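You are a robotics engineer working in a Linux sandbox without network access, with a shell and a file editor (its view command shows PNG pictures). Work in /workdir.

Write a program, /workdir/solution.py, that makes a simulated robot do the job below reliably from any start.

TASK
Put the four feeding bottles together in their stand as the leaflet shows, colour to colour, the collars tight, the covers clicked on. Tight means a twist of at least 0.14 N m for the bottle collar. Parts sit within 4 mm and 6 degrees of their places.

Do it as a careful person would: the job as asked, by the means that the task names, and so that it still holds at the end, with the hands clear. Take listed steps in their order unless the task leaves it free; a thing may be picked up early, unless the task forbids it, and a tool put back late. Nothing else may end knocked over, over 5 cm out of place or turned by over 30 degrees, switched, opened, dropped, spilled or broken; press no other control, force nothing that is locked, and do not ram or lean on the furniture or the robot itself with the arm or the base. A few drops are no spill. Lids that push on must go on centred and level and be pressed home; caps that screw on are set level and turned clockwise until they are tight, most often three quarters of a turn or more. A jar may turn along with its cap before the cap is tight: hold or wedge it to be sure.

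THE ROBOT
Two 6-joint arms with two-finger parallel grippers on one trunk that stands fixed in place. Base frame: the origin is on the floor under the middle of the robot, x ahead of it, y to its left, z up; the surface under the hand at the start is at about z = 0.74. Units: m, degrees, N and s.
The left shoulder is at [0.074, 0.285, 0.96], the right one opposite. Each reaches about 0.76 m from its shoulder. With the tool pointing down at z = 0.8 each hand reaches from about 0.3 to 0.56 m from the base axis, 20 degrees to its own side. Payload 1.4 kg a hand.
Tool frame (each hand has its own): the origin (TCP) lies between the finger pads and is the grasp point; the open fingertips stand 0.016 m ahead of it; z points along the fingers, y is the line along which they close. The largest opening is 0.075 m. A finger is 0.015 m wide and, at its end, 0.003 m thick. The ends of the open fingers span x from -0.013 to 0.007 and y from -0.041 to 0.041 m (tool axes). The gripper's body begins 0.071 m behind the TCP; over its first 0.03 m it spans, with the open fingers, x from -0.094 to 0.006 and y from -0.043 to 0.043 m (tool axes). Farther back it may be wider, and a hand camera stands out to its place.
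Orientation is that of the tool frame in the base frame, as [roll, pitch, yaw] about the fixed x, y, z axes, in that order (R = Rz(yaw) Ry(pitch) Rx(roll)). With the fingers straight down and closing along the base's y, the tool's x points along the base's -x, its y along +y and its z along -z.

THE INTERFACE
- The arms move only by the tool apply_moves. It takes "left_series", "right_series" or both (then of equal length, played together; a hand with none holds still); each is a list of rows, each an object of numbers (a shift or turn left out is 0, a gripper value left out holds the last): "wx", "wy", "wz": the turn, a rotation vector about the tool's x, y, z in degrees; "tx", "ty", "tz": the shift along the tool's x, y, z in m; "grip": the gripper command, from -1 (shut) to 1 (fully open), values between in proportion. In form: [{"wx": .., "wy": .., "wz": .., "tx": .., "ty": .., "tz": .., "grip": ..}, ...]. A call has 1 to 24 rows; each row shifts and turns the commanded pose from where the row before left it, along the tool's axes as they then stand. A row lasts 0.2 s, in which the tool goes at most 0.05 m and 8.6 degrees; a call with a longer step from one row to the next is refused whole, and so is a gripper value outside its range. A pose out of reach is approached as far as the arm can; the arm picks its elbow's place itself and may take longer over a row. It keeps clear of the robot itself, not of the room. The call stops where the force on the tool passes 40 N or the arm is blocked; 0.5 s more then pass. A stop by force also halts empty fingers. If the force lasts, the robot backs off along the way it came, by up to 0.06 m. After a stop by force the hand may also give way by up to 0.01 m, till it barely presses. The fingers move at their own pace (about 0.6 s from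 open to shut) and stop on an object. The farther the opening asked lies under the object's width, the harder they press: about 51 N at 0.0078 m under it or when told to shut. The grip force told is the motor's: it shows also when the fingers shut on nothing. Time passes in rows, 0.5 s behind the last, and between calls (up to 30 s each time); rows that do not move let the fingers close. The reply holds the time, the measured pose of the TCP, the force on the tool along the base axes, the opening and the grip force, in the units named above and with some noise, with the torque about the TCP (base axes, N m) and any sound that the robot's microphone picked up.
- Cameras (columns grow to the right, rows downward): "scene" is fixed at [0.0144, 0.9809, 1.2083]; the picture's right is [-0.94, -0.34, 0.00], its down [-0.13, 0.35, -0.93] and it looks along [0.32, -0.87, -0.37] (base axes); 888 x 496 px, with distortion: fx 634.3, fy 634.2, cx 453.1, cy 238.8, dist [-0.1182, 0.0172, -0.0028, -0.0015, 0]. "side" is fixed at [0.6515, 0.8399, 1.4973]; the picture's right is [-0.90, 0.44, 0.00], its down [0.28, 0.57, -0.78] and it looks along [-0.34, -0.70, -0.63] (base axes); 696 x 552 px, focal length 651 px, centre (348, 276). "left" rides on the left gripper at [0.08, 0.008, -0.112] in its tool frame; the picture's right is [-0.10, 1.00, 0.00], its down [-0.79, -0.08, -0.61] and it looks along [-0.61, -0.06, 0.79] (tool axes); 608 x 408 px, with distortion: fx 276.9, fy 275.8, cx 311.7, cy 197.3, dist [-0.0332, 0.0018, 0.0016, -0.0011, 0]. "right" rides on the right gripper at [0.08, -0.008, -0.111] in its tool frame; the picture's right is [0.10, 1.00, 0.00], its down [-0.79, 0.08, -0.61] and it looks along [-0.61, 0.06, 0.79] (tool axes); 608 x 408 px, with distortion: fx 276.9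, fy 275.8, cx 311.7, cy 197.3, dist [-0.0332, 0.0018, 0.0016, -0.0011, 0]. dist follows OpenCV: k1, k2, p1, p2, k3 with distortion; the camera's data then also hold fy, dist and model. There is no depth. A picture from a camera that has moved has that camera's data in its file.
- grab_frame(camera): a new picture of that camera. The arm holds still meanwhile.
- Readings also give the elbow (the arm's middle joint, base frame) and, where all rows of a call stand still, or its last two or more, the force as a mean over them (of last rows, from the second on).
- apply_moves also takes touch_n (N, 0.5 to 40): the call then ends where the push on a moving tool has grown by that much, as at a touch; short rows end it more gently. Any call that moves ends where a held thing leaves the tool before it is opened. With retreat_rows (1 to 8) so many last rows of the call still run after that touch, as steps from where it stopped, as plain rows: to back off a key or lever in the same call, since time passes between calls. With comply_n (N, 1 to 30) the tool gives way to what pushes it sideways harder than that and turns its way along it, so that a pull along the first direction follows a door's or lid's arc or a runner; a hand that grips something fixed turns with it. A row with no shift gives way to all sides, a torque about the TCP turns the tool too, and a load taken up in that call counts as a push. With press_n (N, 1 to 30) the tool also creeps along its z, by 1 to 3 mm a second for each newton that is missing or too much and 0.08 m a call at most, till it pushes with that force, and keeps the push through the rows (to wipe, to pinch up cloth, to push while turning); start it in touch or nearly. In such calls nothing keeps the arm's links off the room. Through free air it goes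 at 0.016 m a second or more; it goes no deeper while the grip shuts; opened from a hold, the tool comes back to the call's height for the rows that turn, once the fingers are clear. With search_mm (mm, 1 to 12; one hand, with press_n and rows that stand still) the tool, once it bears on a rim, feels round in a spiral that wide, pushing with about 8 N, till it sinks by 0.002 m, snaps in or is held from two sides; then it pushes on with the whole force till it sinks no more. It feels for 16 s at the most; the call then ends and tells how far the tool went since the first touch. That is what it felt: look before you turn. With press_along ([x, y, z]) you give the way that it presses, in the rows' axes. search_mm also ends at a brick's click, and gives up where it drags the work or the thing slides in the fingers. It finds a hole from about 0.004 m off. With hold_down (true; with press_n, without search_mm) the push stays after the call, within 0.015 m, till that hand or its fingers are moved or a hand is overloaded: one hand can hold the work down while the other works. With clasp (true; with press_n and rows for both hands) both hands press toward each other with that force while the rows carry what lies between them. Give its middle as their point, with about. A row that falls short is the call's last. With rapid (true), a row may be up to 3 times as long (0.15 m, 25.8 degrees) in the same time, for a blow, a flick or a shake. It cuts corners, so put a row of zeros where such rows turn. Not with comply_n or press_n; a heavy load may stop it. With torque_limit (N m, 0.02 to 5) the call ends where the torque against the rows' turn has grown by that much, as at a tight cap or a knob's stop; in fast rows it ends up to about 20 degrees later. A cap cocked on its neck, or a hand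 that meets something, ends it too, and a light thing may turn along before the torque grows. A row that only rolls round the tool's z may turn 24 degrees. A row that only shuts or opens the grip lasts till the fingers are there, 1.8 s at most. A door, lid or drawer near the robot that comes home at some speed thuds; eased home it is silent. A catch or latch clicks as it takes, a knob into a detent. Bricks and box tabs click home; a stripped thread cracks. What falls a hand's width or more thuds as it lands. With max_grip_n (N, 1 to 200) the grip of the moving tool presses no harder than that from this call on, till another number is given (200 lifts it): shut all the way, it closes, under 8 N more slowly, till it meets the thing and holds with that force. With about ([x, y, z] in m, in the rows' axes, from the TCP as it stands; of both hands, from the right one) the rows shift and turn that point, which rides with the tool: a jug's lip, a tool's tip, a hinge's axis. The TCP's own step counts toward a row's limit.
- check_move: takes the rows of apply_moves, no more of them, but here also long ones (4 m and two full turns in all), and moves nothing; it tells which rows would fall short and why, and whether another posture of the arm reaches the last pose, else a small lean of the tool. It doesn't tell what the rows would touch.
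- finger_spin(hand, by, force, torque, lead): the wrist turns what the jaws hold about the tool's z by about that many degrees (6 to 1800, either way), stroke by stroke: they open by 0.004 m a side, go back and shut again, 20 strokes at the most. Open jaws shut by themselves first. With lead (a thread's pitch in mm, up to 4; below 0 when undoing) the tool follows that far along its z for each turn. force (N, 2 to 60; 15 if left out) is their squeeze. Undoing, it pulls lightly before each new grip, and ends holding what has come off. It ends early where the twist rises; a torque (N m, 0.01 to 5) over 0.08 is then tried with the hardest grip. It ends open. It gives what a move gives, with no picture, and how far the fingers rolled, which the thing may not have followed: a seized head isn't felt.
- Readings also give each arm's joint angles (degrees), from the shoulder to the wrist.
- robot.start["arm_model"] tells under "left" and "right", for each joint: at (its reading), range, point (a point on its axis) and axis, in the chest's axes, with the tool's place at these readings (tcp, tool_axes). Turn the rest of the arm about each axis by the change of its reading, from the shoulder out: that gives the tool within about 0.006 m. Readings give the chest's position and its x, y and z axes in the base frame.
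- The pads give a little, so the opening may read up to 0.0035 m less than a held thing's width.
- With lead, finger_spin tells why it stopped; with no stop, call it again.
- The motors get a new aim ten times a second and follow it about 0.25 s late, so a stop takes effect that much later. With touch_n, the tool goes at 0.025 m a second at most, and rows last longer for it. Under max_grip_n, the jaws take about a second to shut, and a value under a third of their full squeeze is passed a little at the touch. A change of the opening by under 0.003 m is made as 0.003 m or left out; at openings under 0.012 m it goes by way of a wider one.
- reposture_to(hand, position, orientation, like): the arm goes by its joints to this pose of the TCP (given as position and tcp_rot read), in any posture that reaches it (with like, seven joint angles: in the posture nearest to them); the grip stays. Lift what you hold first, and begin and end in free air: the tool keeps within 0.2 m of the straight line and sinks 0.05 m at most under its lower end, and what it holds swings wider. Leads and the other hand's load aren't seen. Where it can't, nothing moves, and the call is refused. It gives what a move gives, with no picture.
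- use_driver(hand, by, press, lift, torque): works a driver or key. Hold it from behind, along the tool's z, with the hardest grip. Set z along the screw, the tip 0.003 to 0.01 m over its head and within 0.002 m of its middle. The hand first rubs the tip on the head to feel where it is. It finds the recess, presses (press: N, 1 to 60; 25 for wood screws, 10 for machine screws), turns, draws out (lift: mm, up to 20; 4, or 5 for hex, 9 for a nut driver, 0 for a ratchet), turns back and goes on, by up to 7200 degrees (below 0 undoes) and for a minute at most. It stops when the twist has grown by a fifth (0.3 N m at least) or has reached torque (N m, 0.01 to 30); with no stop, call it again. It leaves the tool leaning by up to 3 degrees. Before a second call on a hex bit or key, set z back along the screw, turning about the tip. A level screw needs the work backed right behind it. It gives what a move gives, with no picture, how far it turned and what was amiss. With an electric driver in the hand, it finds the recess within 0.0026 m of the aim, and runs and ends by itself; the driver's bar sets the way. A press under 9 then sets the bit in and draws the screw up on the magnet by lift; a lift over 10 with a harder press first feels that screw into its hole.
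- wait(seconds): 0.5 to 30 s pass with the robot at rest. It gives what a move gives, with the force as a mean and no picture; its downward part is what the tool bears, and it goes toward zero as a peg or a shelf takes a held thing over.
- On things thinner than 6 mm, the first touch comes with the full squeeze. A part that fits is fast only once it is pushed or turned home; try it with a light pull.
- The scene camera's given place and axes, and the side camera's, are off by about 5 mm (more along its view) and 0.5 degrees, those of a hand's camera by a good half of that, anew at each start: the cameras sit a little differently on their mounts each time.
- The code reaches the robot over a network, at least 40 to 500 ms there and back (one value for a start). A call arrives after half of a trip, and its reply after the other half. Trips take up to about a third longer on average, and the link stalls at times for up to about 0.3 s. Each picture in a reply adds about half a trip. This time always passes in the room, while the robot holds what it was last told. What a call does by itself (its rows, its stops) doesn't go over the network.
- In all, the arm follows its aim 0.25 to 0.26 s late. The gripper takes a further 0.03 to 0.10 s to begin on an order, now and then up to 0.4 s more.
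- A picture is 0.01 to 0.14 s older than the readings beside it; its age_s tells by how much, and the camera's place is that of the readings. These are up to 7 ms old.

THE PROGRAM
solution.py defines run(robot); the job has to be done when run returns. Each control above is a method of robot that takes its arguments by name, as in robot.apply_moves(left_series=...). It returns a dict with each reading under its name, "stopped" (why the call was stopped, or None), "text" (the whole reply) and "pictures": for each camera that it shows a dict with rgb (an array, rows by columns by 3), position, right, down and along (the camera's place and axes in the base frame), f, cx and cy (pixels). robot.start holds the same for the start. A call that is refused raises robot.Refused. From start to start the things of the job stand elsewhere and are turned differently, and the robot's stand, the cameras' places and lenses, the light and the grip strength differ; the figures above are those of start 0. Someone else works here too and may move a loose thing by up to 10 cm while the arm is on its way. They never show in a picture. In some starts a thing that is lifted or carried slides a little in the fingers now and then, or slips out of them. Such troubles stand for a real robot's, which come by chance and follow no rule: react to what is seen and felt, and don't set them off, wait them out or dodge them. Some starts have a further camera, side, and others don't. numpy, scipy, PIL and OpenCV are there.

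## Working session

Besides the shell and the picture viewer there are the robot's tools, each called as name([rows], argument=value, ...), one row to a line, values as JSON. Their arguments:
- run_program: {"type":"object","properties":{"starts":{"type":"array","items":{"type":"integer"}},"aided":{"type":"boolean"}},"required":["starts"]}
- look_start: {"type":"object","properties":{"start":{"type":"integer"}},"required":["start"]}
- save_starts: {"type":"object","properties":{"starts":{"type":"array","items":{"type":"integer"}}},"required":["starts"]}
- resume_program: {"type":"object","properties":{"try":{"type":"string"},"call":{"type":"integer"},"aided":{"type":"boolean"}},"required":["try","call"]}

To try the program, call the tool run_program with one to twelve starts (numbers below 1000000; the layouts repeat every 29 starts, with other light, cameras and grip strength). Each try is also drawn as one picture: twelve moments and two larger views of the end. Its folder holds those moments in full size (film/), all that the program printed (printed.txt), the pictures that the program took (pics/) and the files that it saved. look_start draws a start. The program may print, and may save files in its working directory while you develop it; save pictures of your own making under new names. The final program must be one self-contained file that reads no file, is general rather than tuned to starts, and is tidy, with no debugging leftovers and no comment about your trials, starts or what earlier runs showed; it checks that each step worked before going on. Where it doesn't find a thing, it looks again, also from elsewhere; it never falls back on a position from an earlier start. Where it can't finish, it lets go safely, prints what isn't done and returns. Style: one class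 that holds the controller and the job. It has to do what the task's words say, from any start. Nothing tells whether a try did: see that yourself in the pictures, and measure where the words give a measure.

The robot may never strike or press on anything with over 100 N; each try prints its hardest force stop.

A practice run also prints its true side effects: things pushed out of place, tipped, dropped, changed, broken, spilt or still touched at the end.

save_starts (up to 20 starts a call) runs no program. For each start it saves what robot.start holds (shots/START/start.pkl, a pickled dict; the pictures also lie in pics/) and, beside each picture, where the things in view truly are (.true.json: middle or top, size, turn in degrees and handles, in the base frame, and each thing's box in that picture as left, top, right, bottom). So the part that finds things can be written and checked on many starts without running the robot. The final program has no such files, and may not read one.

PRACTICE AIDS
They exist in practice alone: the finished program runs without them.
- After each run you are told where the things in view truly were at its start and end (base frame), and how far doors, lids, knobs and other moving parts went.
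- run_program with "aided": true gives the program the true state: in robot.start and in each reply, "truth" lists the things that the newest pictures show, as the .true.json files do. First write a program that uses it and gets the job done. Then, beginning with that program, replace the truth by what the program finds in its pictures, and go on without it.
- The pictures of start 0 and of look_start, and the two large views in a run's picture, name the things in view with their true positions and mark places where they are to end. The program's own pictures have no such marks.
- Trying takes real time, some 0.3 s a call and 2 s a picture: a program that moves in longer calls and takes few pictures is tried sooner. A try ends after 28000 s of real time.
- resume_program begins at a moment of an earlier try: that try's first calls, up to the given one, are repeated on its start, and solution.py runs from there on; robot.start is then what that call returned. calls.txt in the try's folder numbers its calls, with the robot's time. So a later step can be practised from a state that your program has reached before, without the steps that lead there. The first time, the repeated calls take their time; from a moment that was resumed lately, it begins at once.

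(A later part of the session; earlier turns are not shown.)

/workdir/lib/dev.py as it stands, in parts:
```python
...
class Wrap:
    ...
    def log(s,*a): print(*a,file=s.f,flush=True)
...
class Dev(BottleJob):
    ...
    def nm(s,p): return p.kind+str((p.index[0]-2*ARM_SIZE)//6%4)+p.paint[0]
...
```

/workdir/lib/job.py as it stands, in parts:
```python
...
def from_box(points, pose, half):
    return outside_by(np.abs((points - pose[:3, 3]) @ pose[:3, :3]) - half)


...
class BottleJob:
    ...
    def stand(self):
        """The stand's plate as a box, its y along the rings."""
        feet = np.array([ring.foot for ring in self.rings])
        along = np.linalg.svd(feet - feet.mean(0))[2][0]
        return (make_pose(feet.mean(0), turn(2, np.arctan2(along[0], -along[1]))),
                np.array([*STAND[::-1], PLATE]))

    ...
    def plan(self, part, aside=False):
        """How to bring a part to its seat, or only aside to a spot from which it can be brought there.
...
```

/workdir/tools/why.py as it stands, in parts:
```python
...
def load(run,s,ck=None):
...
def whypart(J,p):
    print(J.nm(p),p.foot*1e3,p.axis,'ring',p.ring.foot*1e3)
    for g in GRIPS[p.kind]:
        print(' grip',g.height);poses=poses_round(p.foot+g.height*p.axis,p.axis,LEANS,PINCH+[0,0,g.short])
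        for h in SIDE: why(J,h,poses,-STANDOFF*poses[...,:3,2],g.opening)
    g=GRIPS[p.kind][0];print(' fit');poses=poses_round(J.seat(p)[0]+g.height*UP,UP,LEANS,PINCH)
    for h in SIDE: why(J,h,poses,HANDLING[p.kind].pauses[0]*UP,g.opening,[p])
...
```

```bash
cd /workdir; cp lib/job.py solution.py; cat tools/why.py; cat src/g_plan.py; for s in 95 43 44 46 48 56; do echo == $s; grep -E "DROP|TROUBLE" runs/034_start$s/log.txt | grep -v "test drop" | uniq -c | cut -c1-150 | head -40; done
```

```text
"""why.py run start name : why a part can't be picked (after the earlier kinds are fitted)"""
import sys;sys.path.insert(0,'/workdir/lib');sys.path.insert(0,'/workdir/tools')
from dev import *
os.chdir('/tmp')
def load(run,s,ck=None):
    class Rb: start=pickle.load(open('/workdir/shots/%d/start.pkl'%(s%29),'rb'));Refused=KeyError
    J=Dev(Rb());J.keep=0;J.log=lambda *a:None
    f=f'/workdir/runs/{run}_start{s}/ck_{ck}.pkl' if ck else sorted(glob.glob(f'/workdir/runs/{run}_start{s}/ck_*.pkl'),key=os.path.getmtime)[0]
    J.unpack(pickle.load(open(f,'rb')));J.surveyed=True
    if J.work_area is None: feet=np.array([p.foot for p in J.parts if p.known]);J.work_area=feet.min(0)+.04,feet.max(0)
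    if J.parts[4].ring is None or not ck:
        J.share_out()
        for p in J.parts: p.setbacks=0
    return J
def limiter(J,hand,q,gap,skip=()):
    c,r=J.balls(hand,q[None],gap);c=c[0];R={'table':c[:,2]-TABLE+.003}
    for n,(kind,foot,axis) in [(J.nm(p),(p.kind,p.foot,p.axis)) for p in J.parts if p.known and not any(p is o for o in skip)]+[('post%d'%i,p) for i,p in enumerate(J.posts)]:
        o=c-foot;al=o@axis;out=norm(o-al[:,None]*axis)
        R[n]=np.min([outside_by(np.stack([out-ra,np.maximum(s-al,al-e)],-1)) for ra,s,e in HULLS[kind]],0)
    for n,b in {**J.boxes,'stand':J.stand()}.items(): R[n]=from_box(c,*b)
    n=min(R,key=lambda n:(R[n]-r).min());return n,(R[n]-r).argmin()
def why(J,hand,poses,ways,gap,skip=()):
    P=poses.reshape(-1,4,4);W=np.broadcast_to(ways,poses.shape[:-2]+(3,)).reshape(-1,3);ok=P[:,2,2]<.2;P=P[ok];W=W[ok]
    q=J.solve(hand,shifted(P[:,None],np.array([[0],[.2],[.55],[1]])*W[:,None]));m=np.minimum(q-JOINT_LOW,JOINT_HIGH-q)
    m0=m[:,0].min(1);mm=m.min((1,2));i=mm.argmax()
    o='  %s at-grip ok %d, with way %d (best margin %.0f joint %d)'%(hand,(m0>1.5*DEG).sum(),(mm>1.5*DEG).sum(),mm[i]/DEG,m[i].min(0).argmin())
    ok=mm>1.5*DEG
    if ok.any():
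        room=np.array([J.clearance(hand,q[ok,k],parked(other_hand(hand)),gap,skip=skip) for k in range(4)]);i=room.min(0).argmax();k=room[:,i].argmin()
        o+=' best room %.1f at stage %d %s z %s'%(room[k,i]*1e3,k,limiter(J,hand,q[ok][i,k],gap,skip),P[ok][i,:3,2])
    print(o)
def whypart(J,p):
    print(J.nm(p),p.foot*1e3,p.axis,'ring',p.ring.foot*1e3)
    for g in GRIPS[p.kind]:
        print(' grip',g.height);poses=poses_round(p.foot+g.height*p.axis,p.axis,LEANS,PINCH+[0,0,g.short])
        for h in SIDE: why(J,h,poses,-STANDOFF*poses[...,:3,2],g.opening)
    g=GRIPS[p.kind][0];print(' fit');poses=poses_round(J.seat(p)[0]+g.height*UP,UP,LEANS,PINCH)
    for h in SIDE: why(J,h,poses,HANDLING[p.kind].pauses[0]*UP,g.opening,[p])
if __name__=='__main__':
    J=load(sys.argv[1],int(sys.argv[2]))
    while p:=J.next_part():
        if p.lost: p.setbacks=99;continue
        seat=J.seat(p)[0]
        if J.plan(p,seat).cost==np.inf: whypart(J,p)
        J.set_part(p,seat,UP,.001,.01);p.fitted=p.done=True

    # ------------------------------------------------------------ planning

    def grasps(self, hand, part, grip, place=None, way=None, leans=slice(None)):
        """For each angle between tool and part, the best tool pose that holds it at a place, and its cost.

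        Without a place, the part is where it lies. The hand comes along the given way, or else as to pick it up.
        """
        foot, axis = place or self.where(part)
        poses = poses_round(foot + grip.height * axis, axis, LEANS, PINCH + [0, 0, grip.short])
        ways = STANDOFF * way_out(poses[leans], grip) if way is None else way
        cost = np.full(poses.shape[:2], np.inf)
        cost[leans] = self.costs(hand, poses[leans], ways, grip.opening, [part] if place else [])
        return poses[np.arange(len(LEANS)), cost.argmin(1)], cost.min(1)

    def free_spots(self, part, near, tilt):
        """Places on the table for a part that rests at that tilt, the roomiest and nearest first."""
        low, high = self.work_area
        spots = np.array([[x, y, TABLE + 0.01] for x in np.arange(low[0], high[0], 0.03)
                          for y in np.arange(low[1], high[1], 0.03)])
        room = np.full(len(spots), 0.12)
        for other in self.parts:
            if other.known and not other.hand and other is not part:
                for share in (0, 1):
                    end = other.foot + share * PROFILES[other.kind][-1, 1] * other.axis
                    size = {"ring": 0.075, "bottle": 0.05}.get(other.kind, 0.025)
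                    room = np.minimum(room, norm((spots - end)[:, :2]) - size)
        for box in self.fixtures():
            room = np.minimum(room, from_box(spots, *box))
        length = PROFILES[part.kind][-1, 1] * (tilt > 0)
        reach = np.minimum(*(norm((spots - arm_base(hand))[:, :2]) for hand in SIDE))
        merit = np.where(room > max(0.04, 0.01 + length / 2),
                         room - 0.25 * norm((spots - near)[:, :2]) - np.maximum(reach - 0.5, 0), -np.inf)
        while np.isfinite(merit.max()):
            spot = spots[merit.argmax()] * [1, 1, 0]
            merit[norm((spots - spot)[:, :2]) < 0.05] = -np.inf
            for axis in axes_at([tilt])[::3]:
                yield spot + (TABLE + resting_height(part.kind, axis)) * UP - length / 2 * axis * [1, 1, 0], axis

    def plan(self, part, aside=False):
        """How to bring a part to its seat, or only aside to a spot from which it can be brought there.

        Gives the cost, the hand, the grip, the pose to pick it in, and a spot if it is to be set down first.
        """
        how, usual, best = HANDLING[part.kind], GRIPS[part.kind][0], Record(cost=np.inf)
        awkward = ((np.abs(LEANS) / DEG - how.lean) / 50) ** 2 + 0.5 * (LEANS < 0)
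        seat = part.ring.foot + (PLATE + how.seat) * UP, UP
        fits = {hand: self.grasps(hand, part, usual, seat, how.pauses[0] * UP)[1] + awkward for hand in SIDE}
        if aside and min(cost.min() for cost in fits.values()) > TIGHT_SPOT:  # its seat is not free yet
            fits = {hand: awkward for hand in SIDE}
        picks = [(hand, grip, *self.grasps(hand, part, grip)) for hand in SIDE for grip in GRIPS[part.kind]]
        for hand, grip, _, cost in picks:
            cost += sum(1.5 * (np.abs(LEANS - old.lean) < 6 * DEG) for old in part.failed
                        if old.hand == hand and old.grip == grip)

        def consider(hand, grip, poses, total, spot):
            if total.min() < best.cost:
                vars(best).update(cost=total.min(), hand=hand, grip=grip, pose=poses[total.argmin()],
                                  lean=LEANS[total.argmin()], spot=spot)

        for hand, grip, poses, cost in picks:
            if grip is usual and not aside:
                consider(hand, grip, poses, cost + fits[hand], None)
        giver, _, _, cost = min(picks, key=lambda pick: pick[3].min())
        taker = min(fits, key=lambda hand: fits[hand].min())
        enough = cost.min() + fits[taker].min() + DETOUR + 3 * RESTING_COST
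        near = np.array([0.38, 0.12 * (SIDE[taker] + SIDE[giver]), TABLE])
        for tilt in RESTING_TILTS[part.kind][:2 if part.axis[2] < -0.4 else 1]:
            for tried, spot in enumerate(self.free_spots(part, near, tilt)):
                if best.cost <= enough + tried / 20 or tried > 80:
                    break
                onward = min((self.grasps(hand, part, usual, spot, leans=np.isfinite(cost))[1] + cost).min()
                             for hand, cost in fits.items())
                for hand, grip, poses, cost in picks:
                    total = cost + DETOUR + onward + (grip is not usual) + (grip.short / 0.005) ** 2
                    if total.min() < best.cost:
                        total += self.grasps(hand, part, grip, spot, 0.03 * UP, np.isfinite(cost))[1]
                        consider(hand, grip, poses, total, spot)
        return best

    def pick_cost(self, part):
        return min(self.grasps(hand, part, grip)[1].min() for hand in SIDE for grip in GRIPS[part.kind])

    def in_the_way(self, other, part, cost):
        """Whether a part could be brought to its seat much more easily without another one."""
        if min(self.apart(other, part.ring.foot), self.apart(other, part.foot)) > 0.14:
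            return False
        other.known = False
        easier = self.plan(part).cost < cost - TIGHT_SPOT / 2
        other.known = True
        return easier

    def walled_in(self, part):
        """Whether a loose part would be much harder to take with the stand full."""
        if from_box(part.foot, *self.stand()) > 0.15:
            return False
        posts, now = self.posts, self.pick_cost(part)
        self.posts = posts + [(kind, ring.foot + (PLATE + HANDLING[kind].seat) * UP, UP)
                              for ring in self.rings for kind in ("bottle", "cover")]
        later = self.pick_cost(part)
        self.posts = posts
        return later > now + 4
== 95
      1 TROUBLE bottle0p RuntimeError('the fingers have missed it') ['bring', 'make_way', 'pick']
      1 DROP bottle3g [523.06 115.81 964.08] [-0.08 -0.08  0.99]
      2 TROUBLE bottle3g RuntimeError('no hand can get it to its place') ['bring']
      1 DROP bottle2y [609.2  228.17 978.99] [-0.13 -0.02  0.99]
      1 TROUBLE bottle2y RuntimeError('it, or the stand, is nowhere to be seen') []
      6 TROUBLE bottle3g RuntimeError('no hand can get it to its place') ['bring']
      1 DROP vent3p [492.87 187.5  894.62] [0.21 0.11 0.97]
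      1 DROP teat1y [517.45 190.27 953.69] [ 0.01 -0.    1.  ]
      2 TROUBLE teat1y RuntimeError('no hand can get it to its place') ['bring']
      1 DROP teat3y [697.96 -60.5  856.66] [0.01 0.03 1.  ]
      6 TROUBLE teat1y RuntimeError('no hand can get it to its place') ['bring']
      9 TROUBLE collar1b RuntimeError('no hand can get it to its place') ['bring']
== 43
      1 DROP bottle2y [521.98 190.4  935.33] [-0.24 -0.04  0.97]
      8 TROUBLE bottle2y RuntimeError('no hand can get it to its place') ['bring']
      1 DROP vent2p [259.44 450.63 821.35] [-0.1   0.99  0.12]
      1 DROP vent3p [321.47 365.84 891.62] [-0.68  0.7   0.2 ]
      1 DROP collar0p [ 265.5  -121.27 1050.47] [0.19 0.33 0.93]
      1 DROP collar3g [467.99 -46.56 926.38] [-0.    0.01  1.  ]
      1 DROP collar1b [ 264.68   -4.76 1028.64] [-0.22  0.36  0.91]
      1 DROP cover0p [ 542.9    65.55 1045.02] [-0.21 -0.05  0.98]
      1 TROUBLE cover0p RuntimeError('it is not where it was') ['bring', 'pick']
== 44
      1 DROP bottle0p [475.12 258.42 857.92] [-0.06  0.07  1.  ]
      1 DROP vent1p [460.13  98.27 913.58] [ 0.69 -0.72  0.11]
      1 DROP bottle3g [396.87 -29.9  796.76] [ 0. -0.  1.]
      1 DROP bottle2y [388.59  71.22 864.11] [-0. -0.  1.]
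      1 DROP vent3p [241.22 245.7  923.96] [0.6  0.22 0.77]
      1 DROP teat2y [408.5  -58.09 940.11] [0. 0. 1.]
      8 TROUBLE teat2y RuntimeError('no hand can get it to its place') ['bring']
      1 DROP collar0p [365.38 158.05 933.39] [0.18 0.07 0.98]
      1 DROP cover2y [388.66  73.76 979.79] [-0.    0.01  1.  ]
      2 TROUBLE cover2y RuntimeError('no hand can get it to its place') ['bring']
      1 DROP cover0p [467.01 182.93 945.23] [ 0.02 -0.02  1.  ]
      1 DROP cover1b [416.86 108.73 974.01] [0.04 0.02 1.  ]
      6 TROUBLE cover2y RuntimeError('no hand can get it to its place') ['bring']
== 46
      1 TROUBLE bottle1b RuntimeError('the right arm was stopped: stopped in row 2 (right hand): the held thing left the tool; the commanded pose is n
      1 DROP bottle2y [474.13  16.41 941.44] [ 0.   -0.02  1.  ]
      1 TROUBLE bottle2y RuntimeError('it is not where it was') ['bring', 'pick']
      1 TROUBLE bottle2y RuntimeError('the bottle does not sit in its place') ['bring', 'verify', 'verify']
      1 DROP vent3p [474.87 266.39 956.09] [0.32 0.82 0.47]
      1 DROP collar3g [ 477.65 -176.03  947.79] [0. 0. 1.]
      1 DROP collar1b [494.52   1.04 959.97] [-0.  0.  1.]
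      1 DROP cover0p [ 584.31 -444.09  925.64] [ 0.02 -0.    1.  ]
      1 DROP cover2y [ 657.36 -272.2   927.72] [0.03 0.   1.  ]
      1 DROP cover1b [ 560.22 -378.2   963.92] [-0.17 -0.    0.98]
      1 TROUBLE cover1b RuntimeError('it, or the stand, is nowhere to be seen') []
      1 DROP cover3g [ 472.34 -147.46  953.99] [0.   0.01 1.  ]
      1 TROUBLE cover3g RuntimeError('it is not where it was') ['bring', 'pick']
      4 TROUBLE cover1b RuntimeError('no hand can get it to its place') ['bring']
== 48
      1 DROP bottle0p [512.75 335.07 970.95] [-0.08 -0.2   0.98]
      1 DROP teat1y [359.58 136.   938.96] [0.07 0.03 1.  ]
      1 DROP teat0y [ 461.9  -181.74  922.28] [ 0.06 -0.01  1.  ]
      1 DROP teat3y [360.9  201.78 886.34] [-0.1   0.02  1.  ]
      8 TROUBLE teat3y RuntimeError('no hand can get it to its place') ['bring']
      1 DROP collar3g [423.71 -14.65 988.  ] [-0.12 -0.07  0.99]
      1 TROUBLE collar3g RuntimeError('the left hand does not get to its place') ['bring', 'pick', 'settle']
      1 DROP cover1b [ 630.57 -194.46  986.76] [-0.35 -0.01  0.94]
      1 DROP cover2y [ 524.31 -200.81 1001.56] [-0.17 -0.04  0.98]
      8 TROUBLE cover2y RuntimeError('no hand can get it to its place') ['bring']
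== 56
      1 DROP bottle1b [428.09  96.5  797.52] [-0.   -0.01  1.  ]
      1 DROP vent0p [434.08 -80.84 889.22] [ 0. -0.  1.]
      1 TROUBLE vent0p RuntimeError('it, or the stand, is nowhere to be seen') []
      1 DROP vent3p [427.56  95.96 888.45] [-0.    0.01  1.  ]
      1 TROUBLE vent1p RuntimeError('it, or the stand, is nowhere to be seen') []
      3 TROUBLE vent3p RuntimeError('the left arm has not arrived') ['bring', 'put', 'glide', 'go', 'go', 'go']
      1 TROUBLE vent3p RuntimeError('it does not show in the fingers') ['bring', 'pick', 'check_hold', 'check_hold']
      3 TROUBLE vent3p RuntimeError('the left arm has not arrived') ['bring', 'put', 'glide', 'go', 'go', 'go']
      1 DROP teat3y [388.58 166.89 965.27] [-0.17  0.17  0.97]
      1 DROP collar0p [ 477.39 -222.91  858.48] [0.19 0.13 0.97]
```

```bash
cd /workdir && cat > tools/why2.py <<'E'
"""why2.py run start name : why the last STEP of that part had no plan"""
import sys;sys.path.insert(0,'/workdir/tools')
from why import *
run,s,name=sys.argv[1],int(sys.argv[2]),sys.argv[3]
L=open(f'/workdir/runs/{run}_start{s}/log.txt').read().split('\n')
i=[k for k,l in enumerate(L) if l.startswith('STEP '+name)][-1]
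ck=L[i-1].split()[1];print(L[i],ck)
J=load(run,s,ck);p=[p for p in J.parts if J.nm(p)==name][0]
print('stand',J.stand()[0][:3,3],'from stand',from_box(p.foot,*J.stand()));whypart(J,p);print('PLAN',J.plan(p).cost)
E
for a in "95 bottle3g" "95 teat1y" "95 collar1b" "43 bottle2y" "44 teat2y" "44 cover2y" "46 cover1b" "48 teat3y" "48 cover2y"; do echo "=== $a"; python3 tools/why2.py 034 $a; done 2>&1 | cut -c1-170
```

```text
=== 95 bottle3g
STEP bottle3g ring green setbacks 8 t 974 cpu 382 [559.19 132.64 773.42] [ 0.99  0.13 -0.1 ] 440
stand [0.53 0.05 0.74] from stand 0.025228568963413196
bottle3g [559.19 132.64 773.42] [ 0.99  0.13 -0.1 ] ring [528.57 -87.44 740.26]
 grip 0.083
  left at-grip ok 370, with way 284 (best margin 55 joint 1) best room 1.0 at stage 0 ('bottle1b', np.int64(17)) z [ 0.5  -0.08 -0.86]
  right at-grip ok 149, with way 146 (best margin 27 joint 1) best room -10.8 at stage 0 ('bottle1b', np.int64(15)) z [ 0.72  0.64 -0.28]
 grip 0.055
  left at-grip ok 367, with way 266 (best margin 58 joint 1) best room 4.7 at stage 0 ('bottle3g', np.int64(29)) z [ 0.35 -0.11 -0.93]
  right at-grip ok 256, with way 250 (best margin 35 joint 1) best room -1.0 at stage 2 ('bottle1b', np.int64(60)) z [ 0.51  0.74 -0.45]
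 grip 0.117
  left at-grip ok 376, with way 297 (best margin 49 joint 1) best room -4.4 at stage 0 ('bottle1b', np.int64(17)) z [ 0.58 -0.06 -0.82]
  right at-grip ok 2, with way 2 (best margin 2 joint 2) best room -38.9 at stage 2 ('bottle1b', np.int64(1)) z [ 0.59  0.75 -0.31]
 fit
  left at-grip ok 235, with way 220 (best margin 63 joint 1) best room 47.2 at stage 0 ('ring3g', np.int64(22)) z [ 0.54 -0.65 -0.54]
  right at-grip ok 450, with way 392 (best margin 67 joint 2) best room 47.9 at stage 0 ('ring3g', np.int64(19)) z [ 0.07 -0.06 -1.  ]
PLAN inf
=== 95 teat1y
STEP teat1y ring pink setbacks 8 t 1275 cpu 470 [352.2  231.   765.31] [ 0.86 -0.4  -0.33] 615
stand [0.53 0.05 0.74] from stand 0.14083355599264624
teat1y [352.2  231.   765.31] [ 0.86 -0.4  -0.33] ring [534.88 183.22 740.16]
 grip 0.015
  left at-grip ok 273, with way 214 (best margin 47 joint 2) best room -5.1 at stage 0 ('post2', np.int64(25)) z [ 0.38  0.13 -0.91]
  right at-grip ok 322, with way 266 (best margin 46 joint 5) best room -3.4 at stage 0 ('post2', np.int64(28)) z [ 0.02  0.36 -0.93]
 grip 0.032
  left at-grip ok 279, with way 216 (best margin 49 joint 2) best room -3.6 at stage 0 ('post2', np.int64(23)) z [-0.05 -0.16 -0.99]
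  right at-grip ok 316, with way 266 (best margin 45 joint 1) best room -6.5 at stage 0 ('rack', np.int64(19)) z [-0.05  0.57 -0.82]
 grip 0.032
  left at-grip ok 272, with way 211 (best margin 48 joint 3) best room -1.4 at stage 0 ('rack', np.int64(18)) z [-0.31 -0.4  -0.86]
  right at-grip ok 317, with way 266 (best margin 47 joint 1) best room -4.9 at stage 0 ('post2', np.int64(35)) z [-0.12  0.6  -0.79]
 fit
  left at-grip ok 436, with way 393 (best margin 64 joint 2) best room 11.0 at stage 0 ('vent3p', np.int64(28)) z [ 0.34 -0.94 -0.09]
  right at-grip ok 125, with way 114 (best margin 53 joint 2) best room 10.6 at stage 0 ('vent3p', np.int64(28)) z [ 0.98 -0.17 -0.09]
PLAN inf
=== 95 collar1b
STEP collar1b ring blue setbacks 8 t 1305 cpu 481 [711.17  21.63 739.64] [0. 0. 1.] 633
stand [0.53 0.05 0.74] from stand 0.13598834564572215
collar1b [711.17  21.63 739.64] [0. 0. 1.] ring [532.83  92.93 740.11]
 grip 0.011
  left at-grip ok 71, with way 70 (best margin 30 joint 1) best room -27.9 at stage 2 ('bottle3g', np.int64(17)) z [ 0.68 -0.57 -0.46]
  right at-grip ok 48, with way 48 (best margin 25 joint 1) best room -29.5 at stage 1 ('stand', np.int64(17)) z [ 0.83  0.3  -0.46]
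 grip 0.011
  left at-grip ok 71, with way 70 (best margin 30 joint 1) best room -27.9 at stage 2 ('bottle3g', np.int64(17)) z [ 0.68 -0.57 -0.46]
  right at-grip ok 48, with way 48 (best margin 25 joint 1) best room -29.5 at stage 1 ('stand', np.int64(17)) z [ 0.83  0.3  -0.46]
 grip 0.01
  left at-grip ok 82, with way 80 (best margin 33 joint 1) best room -22.8 at stage 0 ('teat3y', np.int64(65)) z [ 0.71 -0.41 -0.57]
  right at-grip ok 55, with way 55 (best margin 29 joint 1) best room -22.1 at stage 0 ('table', np.int64(17)) z [ 0.68  0.57 -0.46]
 grip 0.009
  left at-grip ok 87, with way 83 (best margin 35 joint 1) best room -16.7 at stage 0 ('teat3y', np.int64(65)) z [ 0.81 -0.14 -0.57]
  right at-grip ok 63, with way 62 (best margin 30 joint 1) best room -18.1 at stage 3 ('ring3g', np.int64(17)) z [ 0.66  0.56 -0.5 ]
 fit
  left at-grip ok 398, with way 322 (best margin 65 joint 2) best room 12.1 at stage 0 ('bottle1b', np.int64(29)) z [ 0.81  0.3  -0.5 ]
  right at-grip ok 217, with way 195 (best margin 64 joint 3) best room 12.1 at stage 0 ('bottle1b', np.int64(29)) z [ 0.81  0.3  -0.5 ]
PLAN inf
=== 43 bottle2y
STEP bottle2y ring yellow setbacks 8 t 434 cpu 210 [581.68  51.01 764.46] [ 0.89  0.47 -0.  ] 179
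stand [0.43 0.12 0.74] from stand 0.09490154060142048
bottle2y [581.68  51.01 764.46] [ 0.89  0.47 -0.  ] ring [437.31  74.31 740.09]
 grip 0.083
  left at-grip ok 364, with way 298 (best margin 49 joint 1) best room 7.2 at stage 0 ('table', np.int64(22)) z [ 0.51 -0.08 -0.85]
  right at-grip ok 266, with way 226 (best margin 36 joint 1) best room -8.9 at stage 3 ('bottle3g', np.int64(17)) z [ 0.52  0.77 -0.37]
 grip 0.055
  left at-grip ok 376, with way 302 (best margin 53 joint 1) best room 4.7 at stage 0 ('bottle2y', np.int64(29)) z [ 0.58 -0.03 -0.82]
  right at-grip ok 316, with way 210 (best margin 42 joint 1) best room -2.3 at stage 0 ('table', np.int64(23)) z [ 0.37  0.81 -0.46]
 grip 0.117
  left at-grip ok 334, with way 280 (best margin 45 joint 1) best room -0.9 at stage 0 ('leaflet', np.int64(18)) z [ 0.87 -0.01 -0.5 ]
  right at-grip ok 176, with way 174 (best margin 25 joint 2) best room -14.8 at stage 0 ('leaflet', np.int64(19)) z [ 0.7   0.61 -0.37]
 fit
  left at-grip ok 601, with way 560 (best margin 58 joint 2) best room 40.0 at stage 0 ('bottle3g', np.int64(54)) z [ 0.03 -0.17 -0.98]
  right at-grip ok 405, with way 371 (best margin 67 joint 2) best room 35.4 at stage 0 ('bottle3g', np.int64(17)) z [ 0.06  0.34 -0.94]
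PLAN inf
=== 44 teat2y
STEP teat2y ring green setbacks 8 t 1310 cpu 573 [ 429.56 -137.    757.62] [ 0.47  0.82 -0.33] 702
stand [0.41 0.1  0.74] from stand 0.05998701064053241
teat2y [ 429.56 -137.    757.62] [ 0.47  0.82 -0.33] ring [400.7  -30.72 740.25]
 grip 0.015
  left at-grip ok 288, with way 244 (best margin 56 joint 1) best room 3.8 at stage 0 ('table', np.int64(23)) z [ 0.03 -0.3  -0.95]
  right at-grip ok 363, with way 313 (best margin 60 joint 3) best room 7.6 at stage 0 ('bottle3g', np.int64(56)) z [ 0.    0.01 -1.  ]
 grip 0.032
  left at-grip ok 293, with way 253 (best margin 56 joint 5) best room -0.4 at stage 0 ('teat2y', np.int64(30)) z [ 0.03 -0.3  -0.95]
  right at-grip ok 353, with way 312 (best margin 62 joint 2) best room 2.9 at stage 0 ('table', np.int64(23)) z [ 0.    0.01 -1.  ]
 grip 0.032
  left at-grip ok 290, with way 250 (best margin 56 joint 1) best room 2.0 at stage 2 ('bottle3g', np.int64(9)) z [ 0.03 -0.3  -0.95]
  right at-grip ok 350, with way 310 (best margin 61 joint 3) best room 4.0 at stage 0 ('teat2y', np.int64(19)) z [-0.08 -0.14 -0.99]
 fit
  left at-grip ok 512, with way 434 (best margin 63 joint 2) best room 10.5 at stage 0 ('vent0p', np.int64(22)) z [ 0.75 -0.63 -0.17]
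  right at-grip ok 591, with way 551 (best margin 59 joint 2) best room 10.8 at stage 0 ('vent0p', np.int64(22)) z [ 0.    1.   -0.09]
PLAN inf
=== 44 cover2y
STEP cover2y ring yellow setbacks 8 t 2151 cpu 758 [308.72 179.44 769.09] [ 0.92 -0.27 -0.26] 1189
stand [0.41 0.1  0.74] from stand 0.0692701052034565
cover2y [308.72 179.44 769.09] [ 0.92 -0.27 -0.26] ring [409.47  58.9  740.15]
 grip 0.02
  left at-grip ok 268, with way 208 (best margin 45 joint 3) best room 6.1 at stage 0 ('collar1b', np.int64(1)) z [ 0.32 -0.1  -0.94]
  right at-grip ok 386, with way 310 (best margin 45 joint 5) best room 5.5 at stage 0 ('collar1b', np.int64(2)) z [ 0.37  0.04 -0.93]
 grip 0.038
  left at-grip ok 262, with way 208 (best margin 48 joint 2) best room 1.9 at stage 1 ('cover2y', np.int64(23)) z [ 0.44 -0.26 -0.86]
  right at-grip ok 385, with way 312 (best margin 45 joint 5) best room 1.9 at stage 0 ('cover2y', np.int64(31)) z [ 0.26  0.25 -0.93]
 grip 0.042
  left at-grip ok 257, with way 203 (best margin 48 joint 2) best room 2.3 at stage 0 ('table', np.int64(23)) z [ 0.52  0.4  -0.76]
  right at-grip ok 380, with way 309 (best margin 46 joint 5) best room 2.3 at stage 0 ('table', np.int64(23)) z [ 0.52  0.4  -0.76]
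 grip 0.044
  left at-grip ok 254, with way 202 (best margin 48 joint 3) best room 2.5 at stage 0 ('cover2y', np.int64(23)) z [ 0.52  0.4  -0.76]
  right at-grip ok 377, with way 306 (best margin 46 joint 5) best room 2.5 at stage 0 ('cover2y', np.int64(22)) z [ 0.52  0.4  -0.76]
 fit
  left at-grip ok 598, with way 508 (best margin 54 joint 3) best room 10.5 at stage 0 ('collar2y', np.int64(23)) z [ 0.98  0.17 -0.09]
  right at-grip ok 429, with way 350 (best margin 64 joint 2) best room 10.7 at stage 0 ('collar2y', np.int64(23)) z [ 0.5   0.86 -0.09]
PLAN inf
=== 46 cover1b
STEP cover1b ring blue setbacks 8 t 2108 cpu 315 [ 922.34 -358.32  770.16] [-0.95  0.07 -0.31] 1323
stand [ 0.48 -0.01  0.74] from stand 0.43090867578090436
cover1b [ 922.34 -358.32  770.16] [-0.95  0.07 -0.31] ring [483.29  38.05 740.09]
 grip 0.02
  left at-grip ok 0, with way 0 (best margin -13 joint 2)
  right at-grip ok 0, with way 0 (best margin -12 joint 2)
 grip 0.038
  left at-grip ok 0, with way 0 (best margin -13 joint 2)
  right at-grip ok 0, with way 0 (best margin -12 joint 2)
 grip 0.042
  left at-grip ok 0, with way 0 (best margin -13 joint 2)
  right at-grip ok 0, with way 0 (best margin -12 joint 2)
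 grip 0.044
  left at-grip ok 0, with way 0 (best margin -13 joint 2)
  right at-grip ok 0, with way 0 (best margin -12 joint 2)
 fit
  left at-grip ok 409, with way 339 (best margin 63 joint 2) best room 10.5 at stage 0 ('collar1b', np.int64(29)) z [ 0.94 -0.34  0.  ]
  right at-grip ok 340, with way 293 (best margin 65 joint 2) best room 10.5 at stage 0 ('collar1b', np.int64(29)) z [ 0.94 -0.34  0.  ]
PLAN inf
=== 48 teat3y
STEP teat3y ring pink setbacks 8 t 1194 cpu 271 [357.4  169.58 757.2 ] [ 0.99  0.16 -0.07] 559
stand [0.43 0.1  0.74] from stand 0.02874906795596828
teat3y [357.4  169.58 757.2 ] [ 0.99  0.16 -0.07] ring [424.29 237.71 740.02]
 grip 0.015
  left at-grip ok 278, with way 204 (best margin 50 joint 2) best room 2.9 at stage 0 ('table', np.int64(23)) z [ 0.54  0.35 -0.76]
  right at-grip ok 351, with way 287 (best margin 59 joint 1) best room 2.9 at stage 0 ('table', np.int64(23)) z [ 0.54  0.35 -0.76]
 grip 0.032
  left at-grip ok 261, with way 198 (best margin 51 joint 2) best room -1.6 at stage 0 ('stand', np.int64(23)) z [ 0.71  0.11 -0.7 ]
  right at-grip ok 346, with way 284 (best margin 57 joint 1) best room -1.6 at stage 0 ('stand', np.int64(22)) z [ 0.71  0.11 -0.7 ]
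 grip 0.032
  left at-grip ok 262, with way 196 (best margin 51 joint 2) best room -0.7 at stage 0 ('teat3y', np.int64(35)) z [ 0.67 -0.02 -0.75]
  right at-grip ok 343, with way 282 (best margin 59 joint 1) best room -0.7 at stage 0 ('teat3y', np.int64(34)) z [ 0.67 -0.02 -0.75]
 fit
  left at-grip ok 619, with way 583 (best margin 50 joint 3) best room 11.2 at stage 0 ('vent3p', np.int64(28)) z [ 0.64 -0.76 -0.09]
  right at-grip ok 167, with way 156 (best margin 57 joint 2) best room 10.7 at stage 0 ('vent3p', np.int64(28)) z [ 1.    0.   -0.09]
PLAN inf
=== 48 cover2y
STEP cover2y ring yellow setbacks 8 t 2494 cpu 603 [610.82 -11.17 768.74] [ 0.96 -0.04 -0.28] 1110
stand [0.44 0.1  0.74] from stand 0.12574486699591647
cover2y [610.82 -11.17 768.74] [ 0.96 -0.04 -0.28] ring [438.06  56.48 740.09]
 grip 0.02
  left at-grip ok 370, with way 329 (best margin 46 joint 1) best room -5.7 at stage 2 ('bottle3g', np.int64(17)) z [ 0.63 -0.22 -0.75]
  right at-grip ok 388, with way 333 (best margin 50 joint 1) best room -1.3 at stage 0 ('table', np.int64(23)) z [ 0.4   0.51 -0.76]
 grip 0.038
  left at-grip ok 349, with way 315 (best margin 42 joint 1) best room -0.0 at stage 3 ('bottle2y', np.int64(17)) z [ 0.64 -0.31 -0.71]
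  right at-grip ok 376, with way 323 (best margin 46 joint 1) best room -2.5 at stage 0 ('table', np.int64(23)) z [ 0.47  0.47 -0.74]
 grip 0.042
  left at-grip ok 349, with way 314 (best margin 42 joint 1) best room -1.3 at stage 3 ('bottle2y', np.int64(17)) z [ 0.64 -0.31 -0.71]
  right at-grip ok 372, with way 319 (best margin 47 joint 1) best room 1.2 at stage 0 ('table', np.int64(23)) z [ 0.47  0.47 -0.74]
 grip 0.044
  left at-grip ok 347, with way 313 (best margin 43 joint 1) best room -1.6 at stage 1 ('cover0p', np.int64(60)) z [ 0.71 -0.35 -0.61]
  right at-grip ok 371, with way 317 (best margin 47 joint 1) best room 1.9 at stage 1 ('cover2y', np.int64(22)) z [ 0.47  0.47 -0.74]
 fit
  left at-grip ok 537, with way 409 (best margin 57 joint 3) best room 10.7 at stage 0 ('collar2y', np.int64(29)) z [1. 0. 0.]
  right at-grip ok 386, with way 307 (best margin 65 joint 2) best room 10.8 at stage 0 ('collar2y', np.int64(29)) z [ 0.98 -0.17  0.  ]
PLAN inf
```

```bash
cd /workdir && grep -n -E "STEP|TROUBLE|DROP|LOST|FOUND|PLAN|HOLD|GOMISS|LETGO|VERIFY" runs/034_start56/log.txt | sed -n '28,90p' | cut -c1-220
```

```text
186: HOLD bottle3g [35.94  0.48 82.43] [-42.63   0.2  -90.46] m0.99 s0.63 g48.3 TILT 0/0
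190: HOLD bottle3g [35.85  0.47 82.57] [-42.58   0.16 -90.48] m0.99 s0.59 g48.3 TILT 0/0
201: LETGO bottle3g [ 1.95 -1.95  0.75] [ -0.25   0.71 100.  ]
205: VERIFY bottle3g [ 0.59 -0.97 -0.04] [  0.25   0.07 100.  ] m0.94 s0.69 f0.00 TILT 0/0 ERR
207:STEP vent0p ring green setbacks 0 t 338 cpu 113 [313.23   8.57 744.31] [ 0.3  -0.94  0.14]
208: PLAN 4.0 vent0p left h90 z [ 0.18  0.   -0.98] lean 85 None cpu 1.7
220: HOLD vent0p [88.62  0.52 14.08] [-99.61   0.12  -8.81] m0.96 s0.59 g31.9 TILT 82/82 ERR bottle [-1.3  2.1  0.6]
222:DROP vent0p [434.08 -80.84 889.22] [ 0. -0.  1.]
225:TROUBLE vent0p RuntimeError('test drop') ['bring', 'put', 'travel', 'go']
227: LETGO vent0p [  0.45   2.5  104.95] [  0.4   0.1 100. ]
231:STEP vent0p ring green setbacks 1 t 367 cpu 116 [434.8  -80.86 740.  ] [0. 0. 1.]
304:TROUBLE vent0p RuntimeError('it, or the stand, is nowhere to be seen') []
309:STEP vent2p ring pink setbacks 0 t 585 cpu 179 [299.14 484.72 744.42] [ 0.73 -0.67  0.14]
379:  look 103 #330 left rinp97 botp93 venp100 venp97 FOUND:vent0p[298. 485. 746.]
381:  look 104 #332 left rinp97 rinb95 riny93 botp87 botb94 boty100 venp100 venp82 teay83 LOST:vent0p[298. 485. 746.]
386: PLAN 4.2 vent2p left h90 z [-0.24  0.41 -0.88] lean 55 None cpu 0.8
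397: HOLD vent2p [73.28  0.48 59.83] [-82.43  -0.11 -56.61] m0.97 s0.73 g31.9 TILT 82/82 ERR bottle [ 1.4 -0.4  1.6] SLID [-1.98  0.38  1.69] 0
400: HOLD vent2p [74.13  0.41 59.1 ] [-84.14  -0.07 -54.04] m0.97 s0.73 g31.9 TILT 1/2 ERR bottle [-2.3 -0.4 -0.2]
404: HOLD vent2p [73.85  0.37 59.59] [-84.1   -0.06 -54.11] m0.95 s0.43 g31.9 TILT 3/0 ERR bottle [-2.1 -1.3  0.3]
411: LETGO vent2p [ 5.76 -0.8  11.44] [-2.29  0.23 99.97]
415: VERIFY vent2p [-0.56  0.16  0.14] [-1.   -0.69 99.99] m0.94 s0.33 f0.00 TILT 0/1 ERR
417:STEP vent3p ring blue setbacks 0 t 837 cpu 257 [212.51 255.12 751.32] [ 0.99 -0.13  0.06]
476: PLAN 4.6 vent3p left h90 z [-0.05 -0.17 -0.98] lean 85 None cpu 1.0
489: HOLD vent3p [92.06 -0.03 16.26] [-99.7    0.5   -7.78] m0.90 s0.61 g32.3 TILT 87/87 ERR bottle [-0.6  2.1  1.3]
491:DROP vent3p [427.56  95.96 888.45] [-0.    0.01  1.  ]
494:TROUBLE vent3p RuntimeError('test drop') ['bring', 'put', 'travel', 'go']
496: LETGO vent3p [ -1.79   0.4  104.15] [  0.26  -0.26 100.  ]
500:STEP vent3p ring blue setbacks 1 t 1046 cpu 318 [427.06  97.56 740.  ] [ 0. -0.  1.]
520:  look 150 #455 left boty90 venp93 venp81 teay86 coly86 colg98 covy95 FOUND:vent3p[548. 124. 761.]
522:  look 151 #457 left botp100 boty63 botg88 venp82 teay96 colg100 covy100 LOST:vent1p[558. 119. 744.]
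525: PLAN 7.1 vent3p left h90 z [ 0.15 -0.09 -0.98] lean 85 (array([0.52, 0.32, 0.74]), array([0.  , 0.99, 0.14])) cpu 1.3
539: HOLD vent3p [-89.14   0.31  18.12] [99.55  0.06 -9.52] m0.94 s0.80 g32.3 TILT 82/82 ERR bottle [-1.1 -1.   1.5]
542: HOLD vent3p [-89.87   0.28  18.87] [99.55  0.1  -9.52] m0.87 s0.81 g32.3 TILT 82/82 ERR bottle [ 2.  -1.8  2.5]
546: HOLD vent3p [-89.92   0.23  18.99] [99.56  0.24 -9.41] m0.80 s0.81 g32.3 TILT 82/82 ERR bottle [ 0.9 -2.2  2.3]
552: LETGO vent3p [ 94.45 217.03 -40.53] [-0.11 99.   14.11]
557:STEP vent1p ring yellow setbacks 0 t 1193 cpu 383 [556.59 119.2  744.02] [-0.42 -0.9   0.14]
589:  look 171 #516 left rinp100 riny100 ring100 botp91 boty93 botg92 venp91 venp77 venp95 teay100 teay100 FOUND:vent0p[479. 323. 783.] FOUND:vent1p[492. 321. 771.]
591:  look 172 #518 left rinp96 rinb94 riny100 ring91 botp98 botb92 boty100 botg100 venp5 venp9 venp41 venp100 teay95 LOST:vent0p[479. 323. 783.]
593:  look 173 #520 left venp2 venp4 venp98 LOST:vent1p[492. 321. 771.]
631:TROUBLE vent1p RuntimeError('it, or the stand, is nowhere to be seen') []
636:STEP vent3p ring blue setbacks 1.5 t 1422 cpu 461 [521.95 316.28 744.42] [0.02 0.99 0.14]
695: PLAN 4.0 vent3p left h90 z [ 0.16 -0.26 -0.95] lean 67 None cpu 0.7
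707: HOLD vent3p [85.24  0.38 44.57] [-93.27   0.12 -36.07] m0.98 s0.67 g32.3 TILT 82/83 ERR bottle [ 1.8 -2.2  1.6] SLID [-0.47  0.49  3.36] 1
710: HOLD vent3p [84.97  0.3  44.77] [-93.42   0.13 -35.68] m0.95 s0.68 g32.3 TILT 1/0 ERR bottle [-3.3 -1.2 -0.6]
712:  GOMISS 58
713:TROUBLE vent3p RuntimeError('the left arm has not arrived') ['bring', 'put', 'glide', 'go', 'go', 'go']
716: HOLD vent3p [88.98  1.74 27.34] [-98.57  -1.57 -16.79] m0.86 s0.66 g32.3 TILT 8/8 ERR bottle [-8.9  6.6 -1.8] SLID [-0.63 -0.09 -0.43] 11
718:  GOMISS 46
722: HOLD vent3p [84.9   1.51 28.5 ] [-98.11  -1.46 -19.3 ] m0.50 s0.69 g31.9  SLID [-3.67 -0.13 -1.1 ] 1
725: HOLD vent3p [85.18  1.39 23.79] [-98.9   -1.32 -14.75] m0.48 s0.67 g31.9 
729: HOLD vent3p [86.02  1.53 16.8 ] [-99.67  -1.37  -7.95] m0.52 s0.63 g31.9 
736: LETGO vent3p [-43.86 294.75 -40.88] [98.96 -0.01 14.39]
742:STEP vent3p ring blue setbacks 2.5 t 1622 cpu 522 [362.59 399.99 744.19] [ 0.99 -0.02  0.12]
800: PLAN 4.3 vent3p left h90 z [-0.12  0.17 -0.98] lean 75 None cpu 0.5
813: HOLD vent3p [88.72 -0.61 32.74] [-96.9    1.12 -24.68] m0.93 s0.65 g31.9 TILT 82/83 ERR bottle [ 2.  -1.2  1.1]
816: HOLD vent3p [88.69 -0.61 32.1 ] [-97.31   1.13 -23.03] m0.88 s0.65 g31.9 TILT 1/1 ERR bottle [-3.6 -0.5 -1.2]
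822:  GOMISS 58
823:TROUBLE vent3p RuntimeError('the left arm has not arrived') ['bring', 'put', 'glide', 'go', 'go', 'go']
826: HOLD vent3p [87.96 -0.84 25.4 ] [-98.56   1.26 -16.85] m0.78 s0.63 g31.9 TILT 10/11 ERR bottle [-14.    5.4  -3.8]
828:  GOMISS 45
832: HOLD vent3p [87.96 -0.84 25.4 ] [-98.56   1.26 -16.85] m0.12 s0.64 g31.9 
835: HOLD vent3p [87.96 -0.84 25.4 ] [-98.56   1.26 -16.85] m0.14 s0.63 g31.9 
839: HOLD vent3p [87.96 -0.84 25.4 ] [-98.56   1.26 -16.85] m0.15 s0.63 g31.9 
```

```bash
cd /workdir && cat src/f_survey.py; grep -n -A6 "def axes_at\|def poses_round\|def way_out" src/*.py | head -60
```

```text
    # ------------------------------------------------------------ searching

    def viewpoint(self, hand, target, azimuth, tilt, distance):
        """The tool pose from which the hand's camera has the target just above the fingers."""
        pose = tool_pose(target, azimuth, tilt)
        eye = self.arms[hand].mount[:3, 3] + distance * np.array([-np.sin(18 * DEG), 0, np.cos(18 * DEG)])
        return shifted(pose, -pose[..., :3, :3] @ eye)

    def survey(self):
        """Looks over the whole table with each hand in turn, and then for whatever has not been seen."""
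        views = []
        for hand, side in SIDE.items():
            self.park(other_hand(hand))
            for x, y, azimuth, tilt, distance in SURVEY:
                pose = self.viewpoint(hand, [x, side * y, TABLE], side * azimuth, tilt, distance)
                self.travel(hand, inverse(shifted(pose, -arm_base(hand))))
                view = self.look(hand)
                view.rgb, view.paint = view.rgb.astype(np.uint8), None
                views.append(view)
        if not all(self.search(ring) for ring in self.rings):
            raise RuntimeError("the stand is nowhere to be seen")
        self.find_fixtures(views)
        self.surveyed = True
        for part in self.parts:
            self.search(part)
        feet = np.array([part.foot for part in self.parts if part.known])
        self.work_area = feet.min(0) + 0.04, feet.max(0)

    def find_fixtures(self, views):
        """Places the drying rack and the leaflet, by their pale footprints on a plan of the table."""
        cell = 0.003
        grid = np.stack(np.meshgrid(np.arange(0.1, 0.95, cell), np.arange(-0.6, 0.6, cell), TABLE + PLATE,
                                    indexing="ij"), -1)[:, :, 0]
        plans = {}
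        for hand in SIDE:
            total, count = np.zeros(grid.shape), np.full(grid.shape[:2], 1e-3)
            for view in (view for view in views if view.hand == hand):
                self.aim(view)
                pixels, ray = project(view, grid), unit(grid - view.pose[:3, 3])
                weight = in_sight(view, pixels) * (ray @ view.pose[:3, 2] > 0.5) * ray[..., 2] ** 4
                total, count = total + weight[..., None] * sample(view.rgb, pixels), count + weight
            plans[hand] = total, count
        plan = (sum(total[..., 1] for total, _ in plans.values()) / sum(count for _, count in plans.values()))
        plan[from_box(grid, *self.stand()) < 0.006] = np.median(plan)
        offsets = cell * np.stack(np.meshgrid(*[np.arange(-85, 86)] * 2, 0, indexing="ij"), -1)[:, :, 0]

        def best_place(half, border, open_behind):
            places = []
            for angle in np.arange(-45, 45.1, 1.5) * DEG:
                local = offsets @ turn(2, angle)
                beyond = (np.abs(local[..., 1::-1]) - half).max(-1)
                inside = ramp(beyond, cell / 2, -cell / 2)
                round_it = (1 - inside) * (beyond < border) * (local[..., 0] < (0 if open_behind else 1))
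                score = cv2.filter2D(plan, -1, inside / inside.sum() - round_it / round_it.sum())
                places.append((score.max(), angle, np.unravel_index(score.argmax(), score.shape)))
            _, angle, index = max(places)
            return make_pose(grid[index] - PLATE * UP, turn(2, angle))

        rack, leaflet = best_place(RACK, 0.012, False), best_place(LEAFLET, 0.02, True)
        self.boxes["rack"] = rack, np.array([*RACK[::-1], PLATE])
        self.posts = [("post", foot, UP) for foot in carry(rack, np.outer(np.arange(-1.5, 2), [0, 0.06, 0]))]
        self.boxes["leaflet"] = (leaflet @ make_pose([0.085, 0, 0.12], turn(1, 30 * DEG)),
                                 np.array([0.045, LEAFLET[0] + 0.005, 0.175]))
        on_rack = outside_by(np.abs((grid - rack[:3, 3]) @ rack[:3, :3])[..., 1::-1] - RACK) < -0.004
        for hand, (total, count) in plans.items():
            colour = np.median(total[on_rack] / count[on_rack, None], 0).astype(np.float32)
            self.arms[hand].rack_hue = cv2.cvtColor(colour[None, None], cv2.COLOR_RGB2HSV)[0, 0, 0]

    def stand(self):
        """The stand's plate as a box, its y along the rings."""
        feet = np.array([ring.foot for ring in self.rings])
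        along = np.linalg.svd(feet - feet.mean(0))[2][0]
        return (make_pose(feet.mean(0), turn(2, np.arctan2(along[0], -along[1]))),
                np.array([*STAND[::-1], PLATE]))

    def fixtures(self):
        return [*self.boxes.values()] + ([self.stand()] if self.surveyed else [])

    def inspect(self, point, distance):
        """Looks at a point from a free place in plain sight of it, a different one each time."""
        azimuths, tilts = np.meshgrid(np.arange(0, 360, 15), [-65, -55, 10, 20, 30, 40])
        choices = []
        for hand in SIDE:
            poses = self.viewpoint(hand, point, azimuths.ravel(), tilts.ravel(), distance)
            cost = self.costs(hand, poses, 0.02 * UP, self.gap(hand)) + self.random.uniform(0, 2, len(poses))
            q = self.solve(hand, poses)
            cost += 0.5 * norm(q - self.joints(hand)) + 5 * (self.headroom(hand, q) < 0)
            sight = unit((poses @ self.arms[hand].mount)[:, :3, 3] - point)
            for eye in self.eyes[-3:]:
                cost += 3 * (norm(sight - unit(eye - point)) < 0.45)
            for part in self.parts:
                if not part.lost and not part.hand and norm((part.foot - point)[:2]) > 0.03:
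                    cost += 3 * np.isfinite(ray_hits(part.kind, part.foot, part.axis, point, sight))
            choices.append((cost.min(), hand, poses[cost.argmin()]))
        cost, hand, pose = min(choices, key=lambda choice: choice[0])
        if np.isfinite(cost):
            self.park(other_hand(hand))
            self.travel(hand, self.solve(hand, pose))
            self.look(hand)

    def search(self, part):
        """Looks for a lost part, from where it last was outwards. Returns whether its place is known."""
        def middle():
            return part.foot + part.axis * PAINTED_MIDDLE[part.kind]

        if part.sightings < -1 and part.kind != "vent":  # an odd pose seen in passing may have been a wobble
            part.known, part.lost = False, True
        spots = np.array([[x, y, TABLE + 0.03] for x in (0.27, 0.44, 0.61) for y in np.arange(-0.56, 0.6, 0.16)])
        if part.foot.any():
            spots = [middle()] * 3 + list(spots[np.argsort(norm(spots - middle()))])
        for spot in spots:
            if part.lost:
                self.inspect(spot, 0.3)
            for _ in range(6):
                if not part.lost and part.sightings < 0:  # a late find has to hold from other sides, too
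                    self.inspect(middle(), 0.25)
            part.lost |= part.sightings < 0
        return not part.lost

    def find_stand(self):
        """Looks for the stand, with all that sits in it, if it has been moved. Returns whether its place is known."""
        for tried in range(10):
            if not self.stand_lost:
                break
            state, cov, middle = self.state.copy(), self.cov.copy(), self.stand()[0][:3, 3]
            self.doubt([*filter(self.in_stand, self.parts)], [0.04, 0.04, 0], [0, 0, 0.12], middle)
            for ring in self.rings:
                self.doubt([ring, *self.stack(ring)], [0.002, 0.002, 0], 0)
            self.inspect(middle + 0.05 * UP, 0.36 + 0.02 * (tried % 4))
            if self.stand_lost:
                self.state[:], self.cov = state, cov
        return not self.stand_lost
src/b_geom.py:46:def axes_at(tilts):
src/b_geom.py-47-    """Axes that lean from upright by these angles (degrees), all the way round."""
src/b_geom.py-48-    return [np.sin(tilt) * heading(azimuth) + np.cos(tilt) * UP for tilt in np.multiply(tilts, DEG)
src/b_geom.py-49-            for azimuth in np.linspace(0, 2 * np.pi, max(1, round(24 * np.sin(tilt))), endpoint=False)]
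src/b_geom.py-50-
src/b_geom.py-51-
src/b_geom.py-52-def angle_between(one, other):
--
src/b_geom.py:105:def poses_round(place, axis, leans, point):
src/b_geom.py-106-    """Tool poses that have a point of the tool at a place, for each lean from an axis and each spin round it."""
src/b_geom.py-107-    rot = axes_round(axis) @ turn(2, SPINS) @ turn(1, np.pi - leans)[:, None]
src/b_geom.py-108-    return make_pose(place - rot @ point, rot)
src/b_geom.py-109-
src/b_geom.py-110-
src/b_geom.py:111:def way_out(pose, grip):
src/b_geom.py-112-    """The way along which a hand comes to a grip: along its fingers, but from above if it has to stretch."""
src/b_geom.py-113-    return unit(-pose[..., :3, 2] + (grip.short > 0) * pose[..., 2:3, 0] * pose[..., :3, 0])
src/b_geom.py-114-
src/b_geom.py-115-
src/b_geom.py-116-def tool_pose(position, azimuth, tilt, roll=0):
src/b_geom.py-117-    """The tool pointing down, tilted towards an azimuth and rolled about its z (degrees)."""
```

```bash
cd /workdir && grep -h -B3 -A3 "left the tool\|slipped out" runs/02[0-9]_start*/log.txt | grep -E "left the tool|slipped|LETGO" | grep -v "^  #" | cut -c1-200 | head -40
```

```text
TROUBLE bottle1b RuntimeError('the left arm was stopped: stopped in row 21 (left hand): the held thing left the tool; the commanded pose is now the measured one') ['bring', 'put', 'travel', 'go']
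 LETGO bottle1b [ 2.89  3.06 53.35] [ -0.5   -0.17 100.  ]
 LETGO vent2p [ 152.73 -636.26   -6.13] [-0.69 98.95 14.46]
TROUBLE collar0p RuntimeError('the right arm was stopped: stopped in row 1 (right hand): the held thing left the tool; the commanded pose is now the measured one') ['bring', 'lay_down', 'put', 'travel
 LETGO collar0p [-119.56 -203.79  -91.47] [ -0.12   0.61 100.  ]
TROUBLE vent1p RuntimeError('the right arm was stopped: stopped in row 4 (right hand): the held thing left the tool; the commanded pose is now the measured one') ['bring', 'put', 'settle', 'glide', 'g
TROUBLE bottle3g RuntimeError('the left arm was stopped: stopped in row 6 (left hand): the held thing left the tool; the commanded pose is now the measured one') ['bring', 'put', 'travel', 'go']
 LETGO bottle3g [-179.62  282.28   94.51] [ 3.98  0.52 99.92]
TROUBLE bottle2y RuntimeError('the right arm was stopped: stopped in row 19 (right hand): the held thing left the tool; the commanded pose is now the measured one') ['bring', 'put', 'travel', 'go', 'g
 LETGO bottle2y [ 2.18 -0.94 52.21] [ -0.46  -0.51 100.  ]
```

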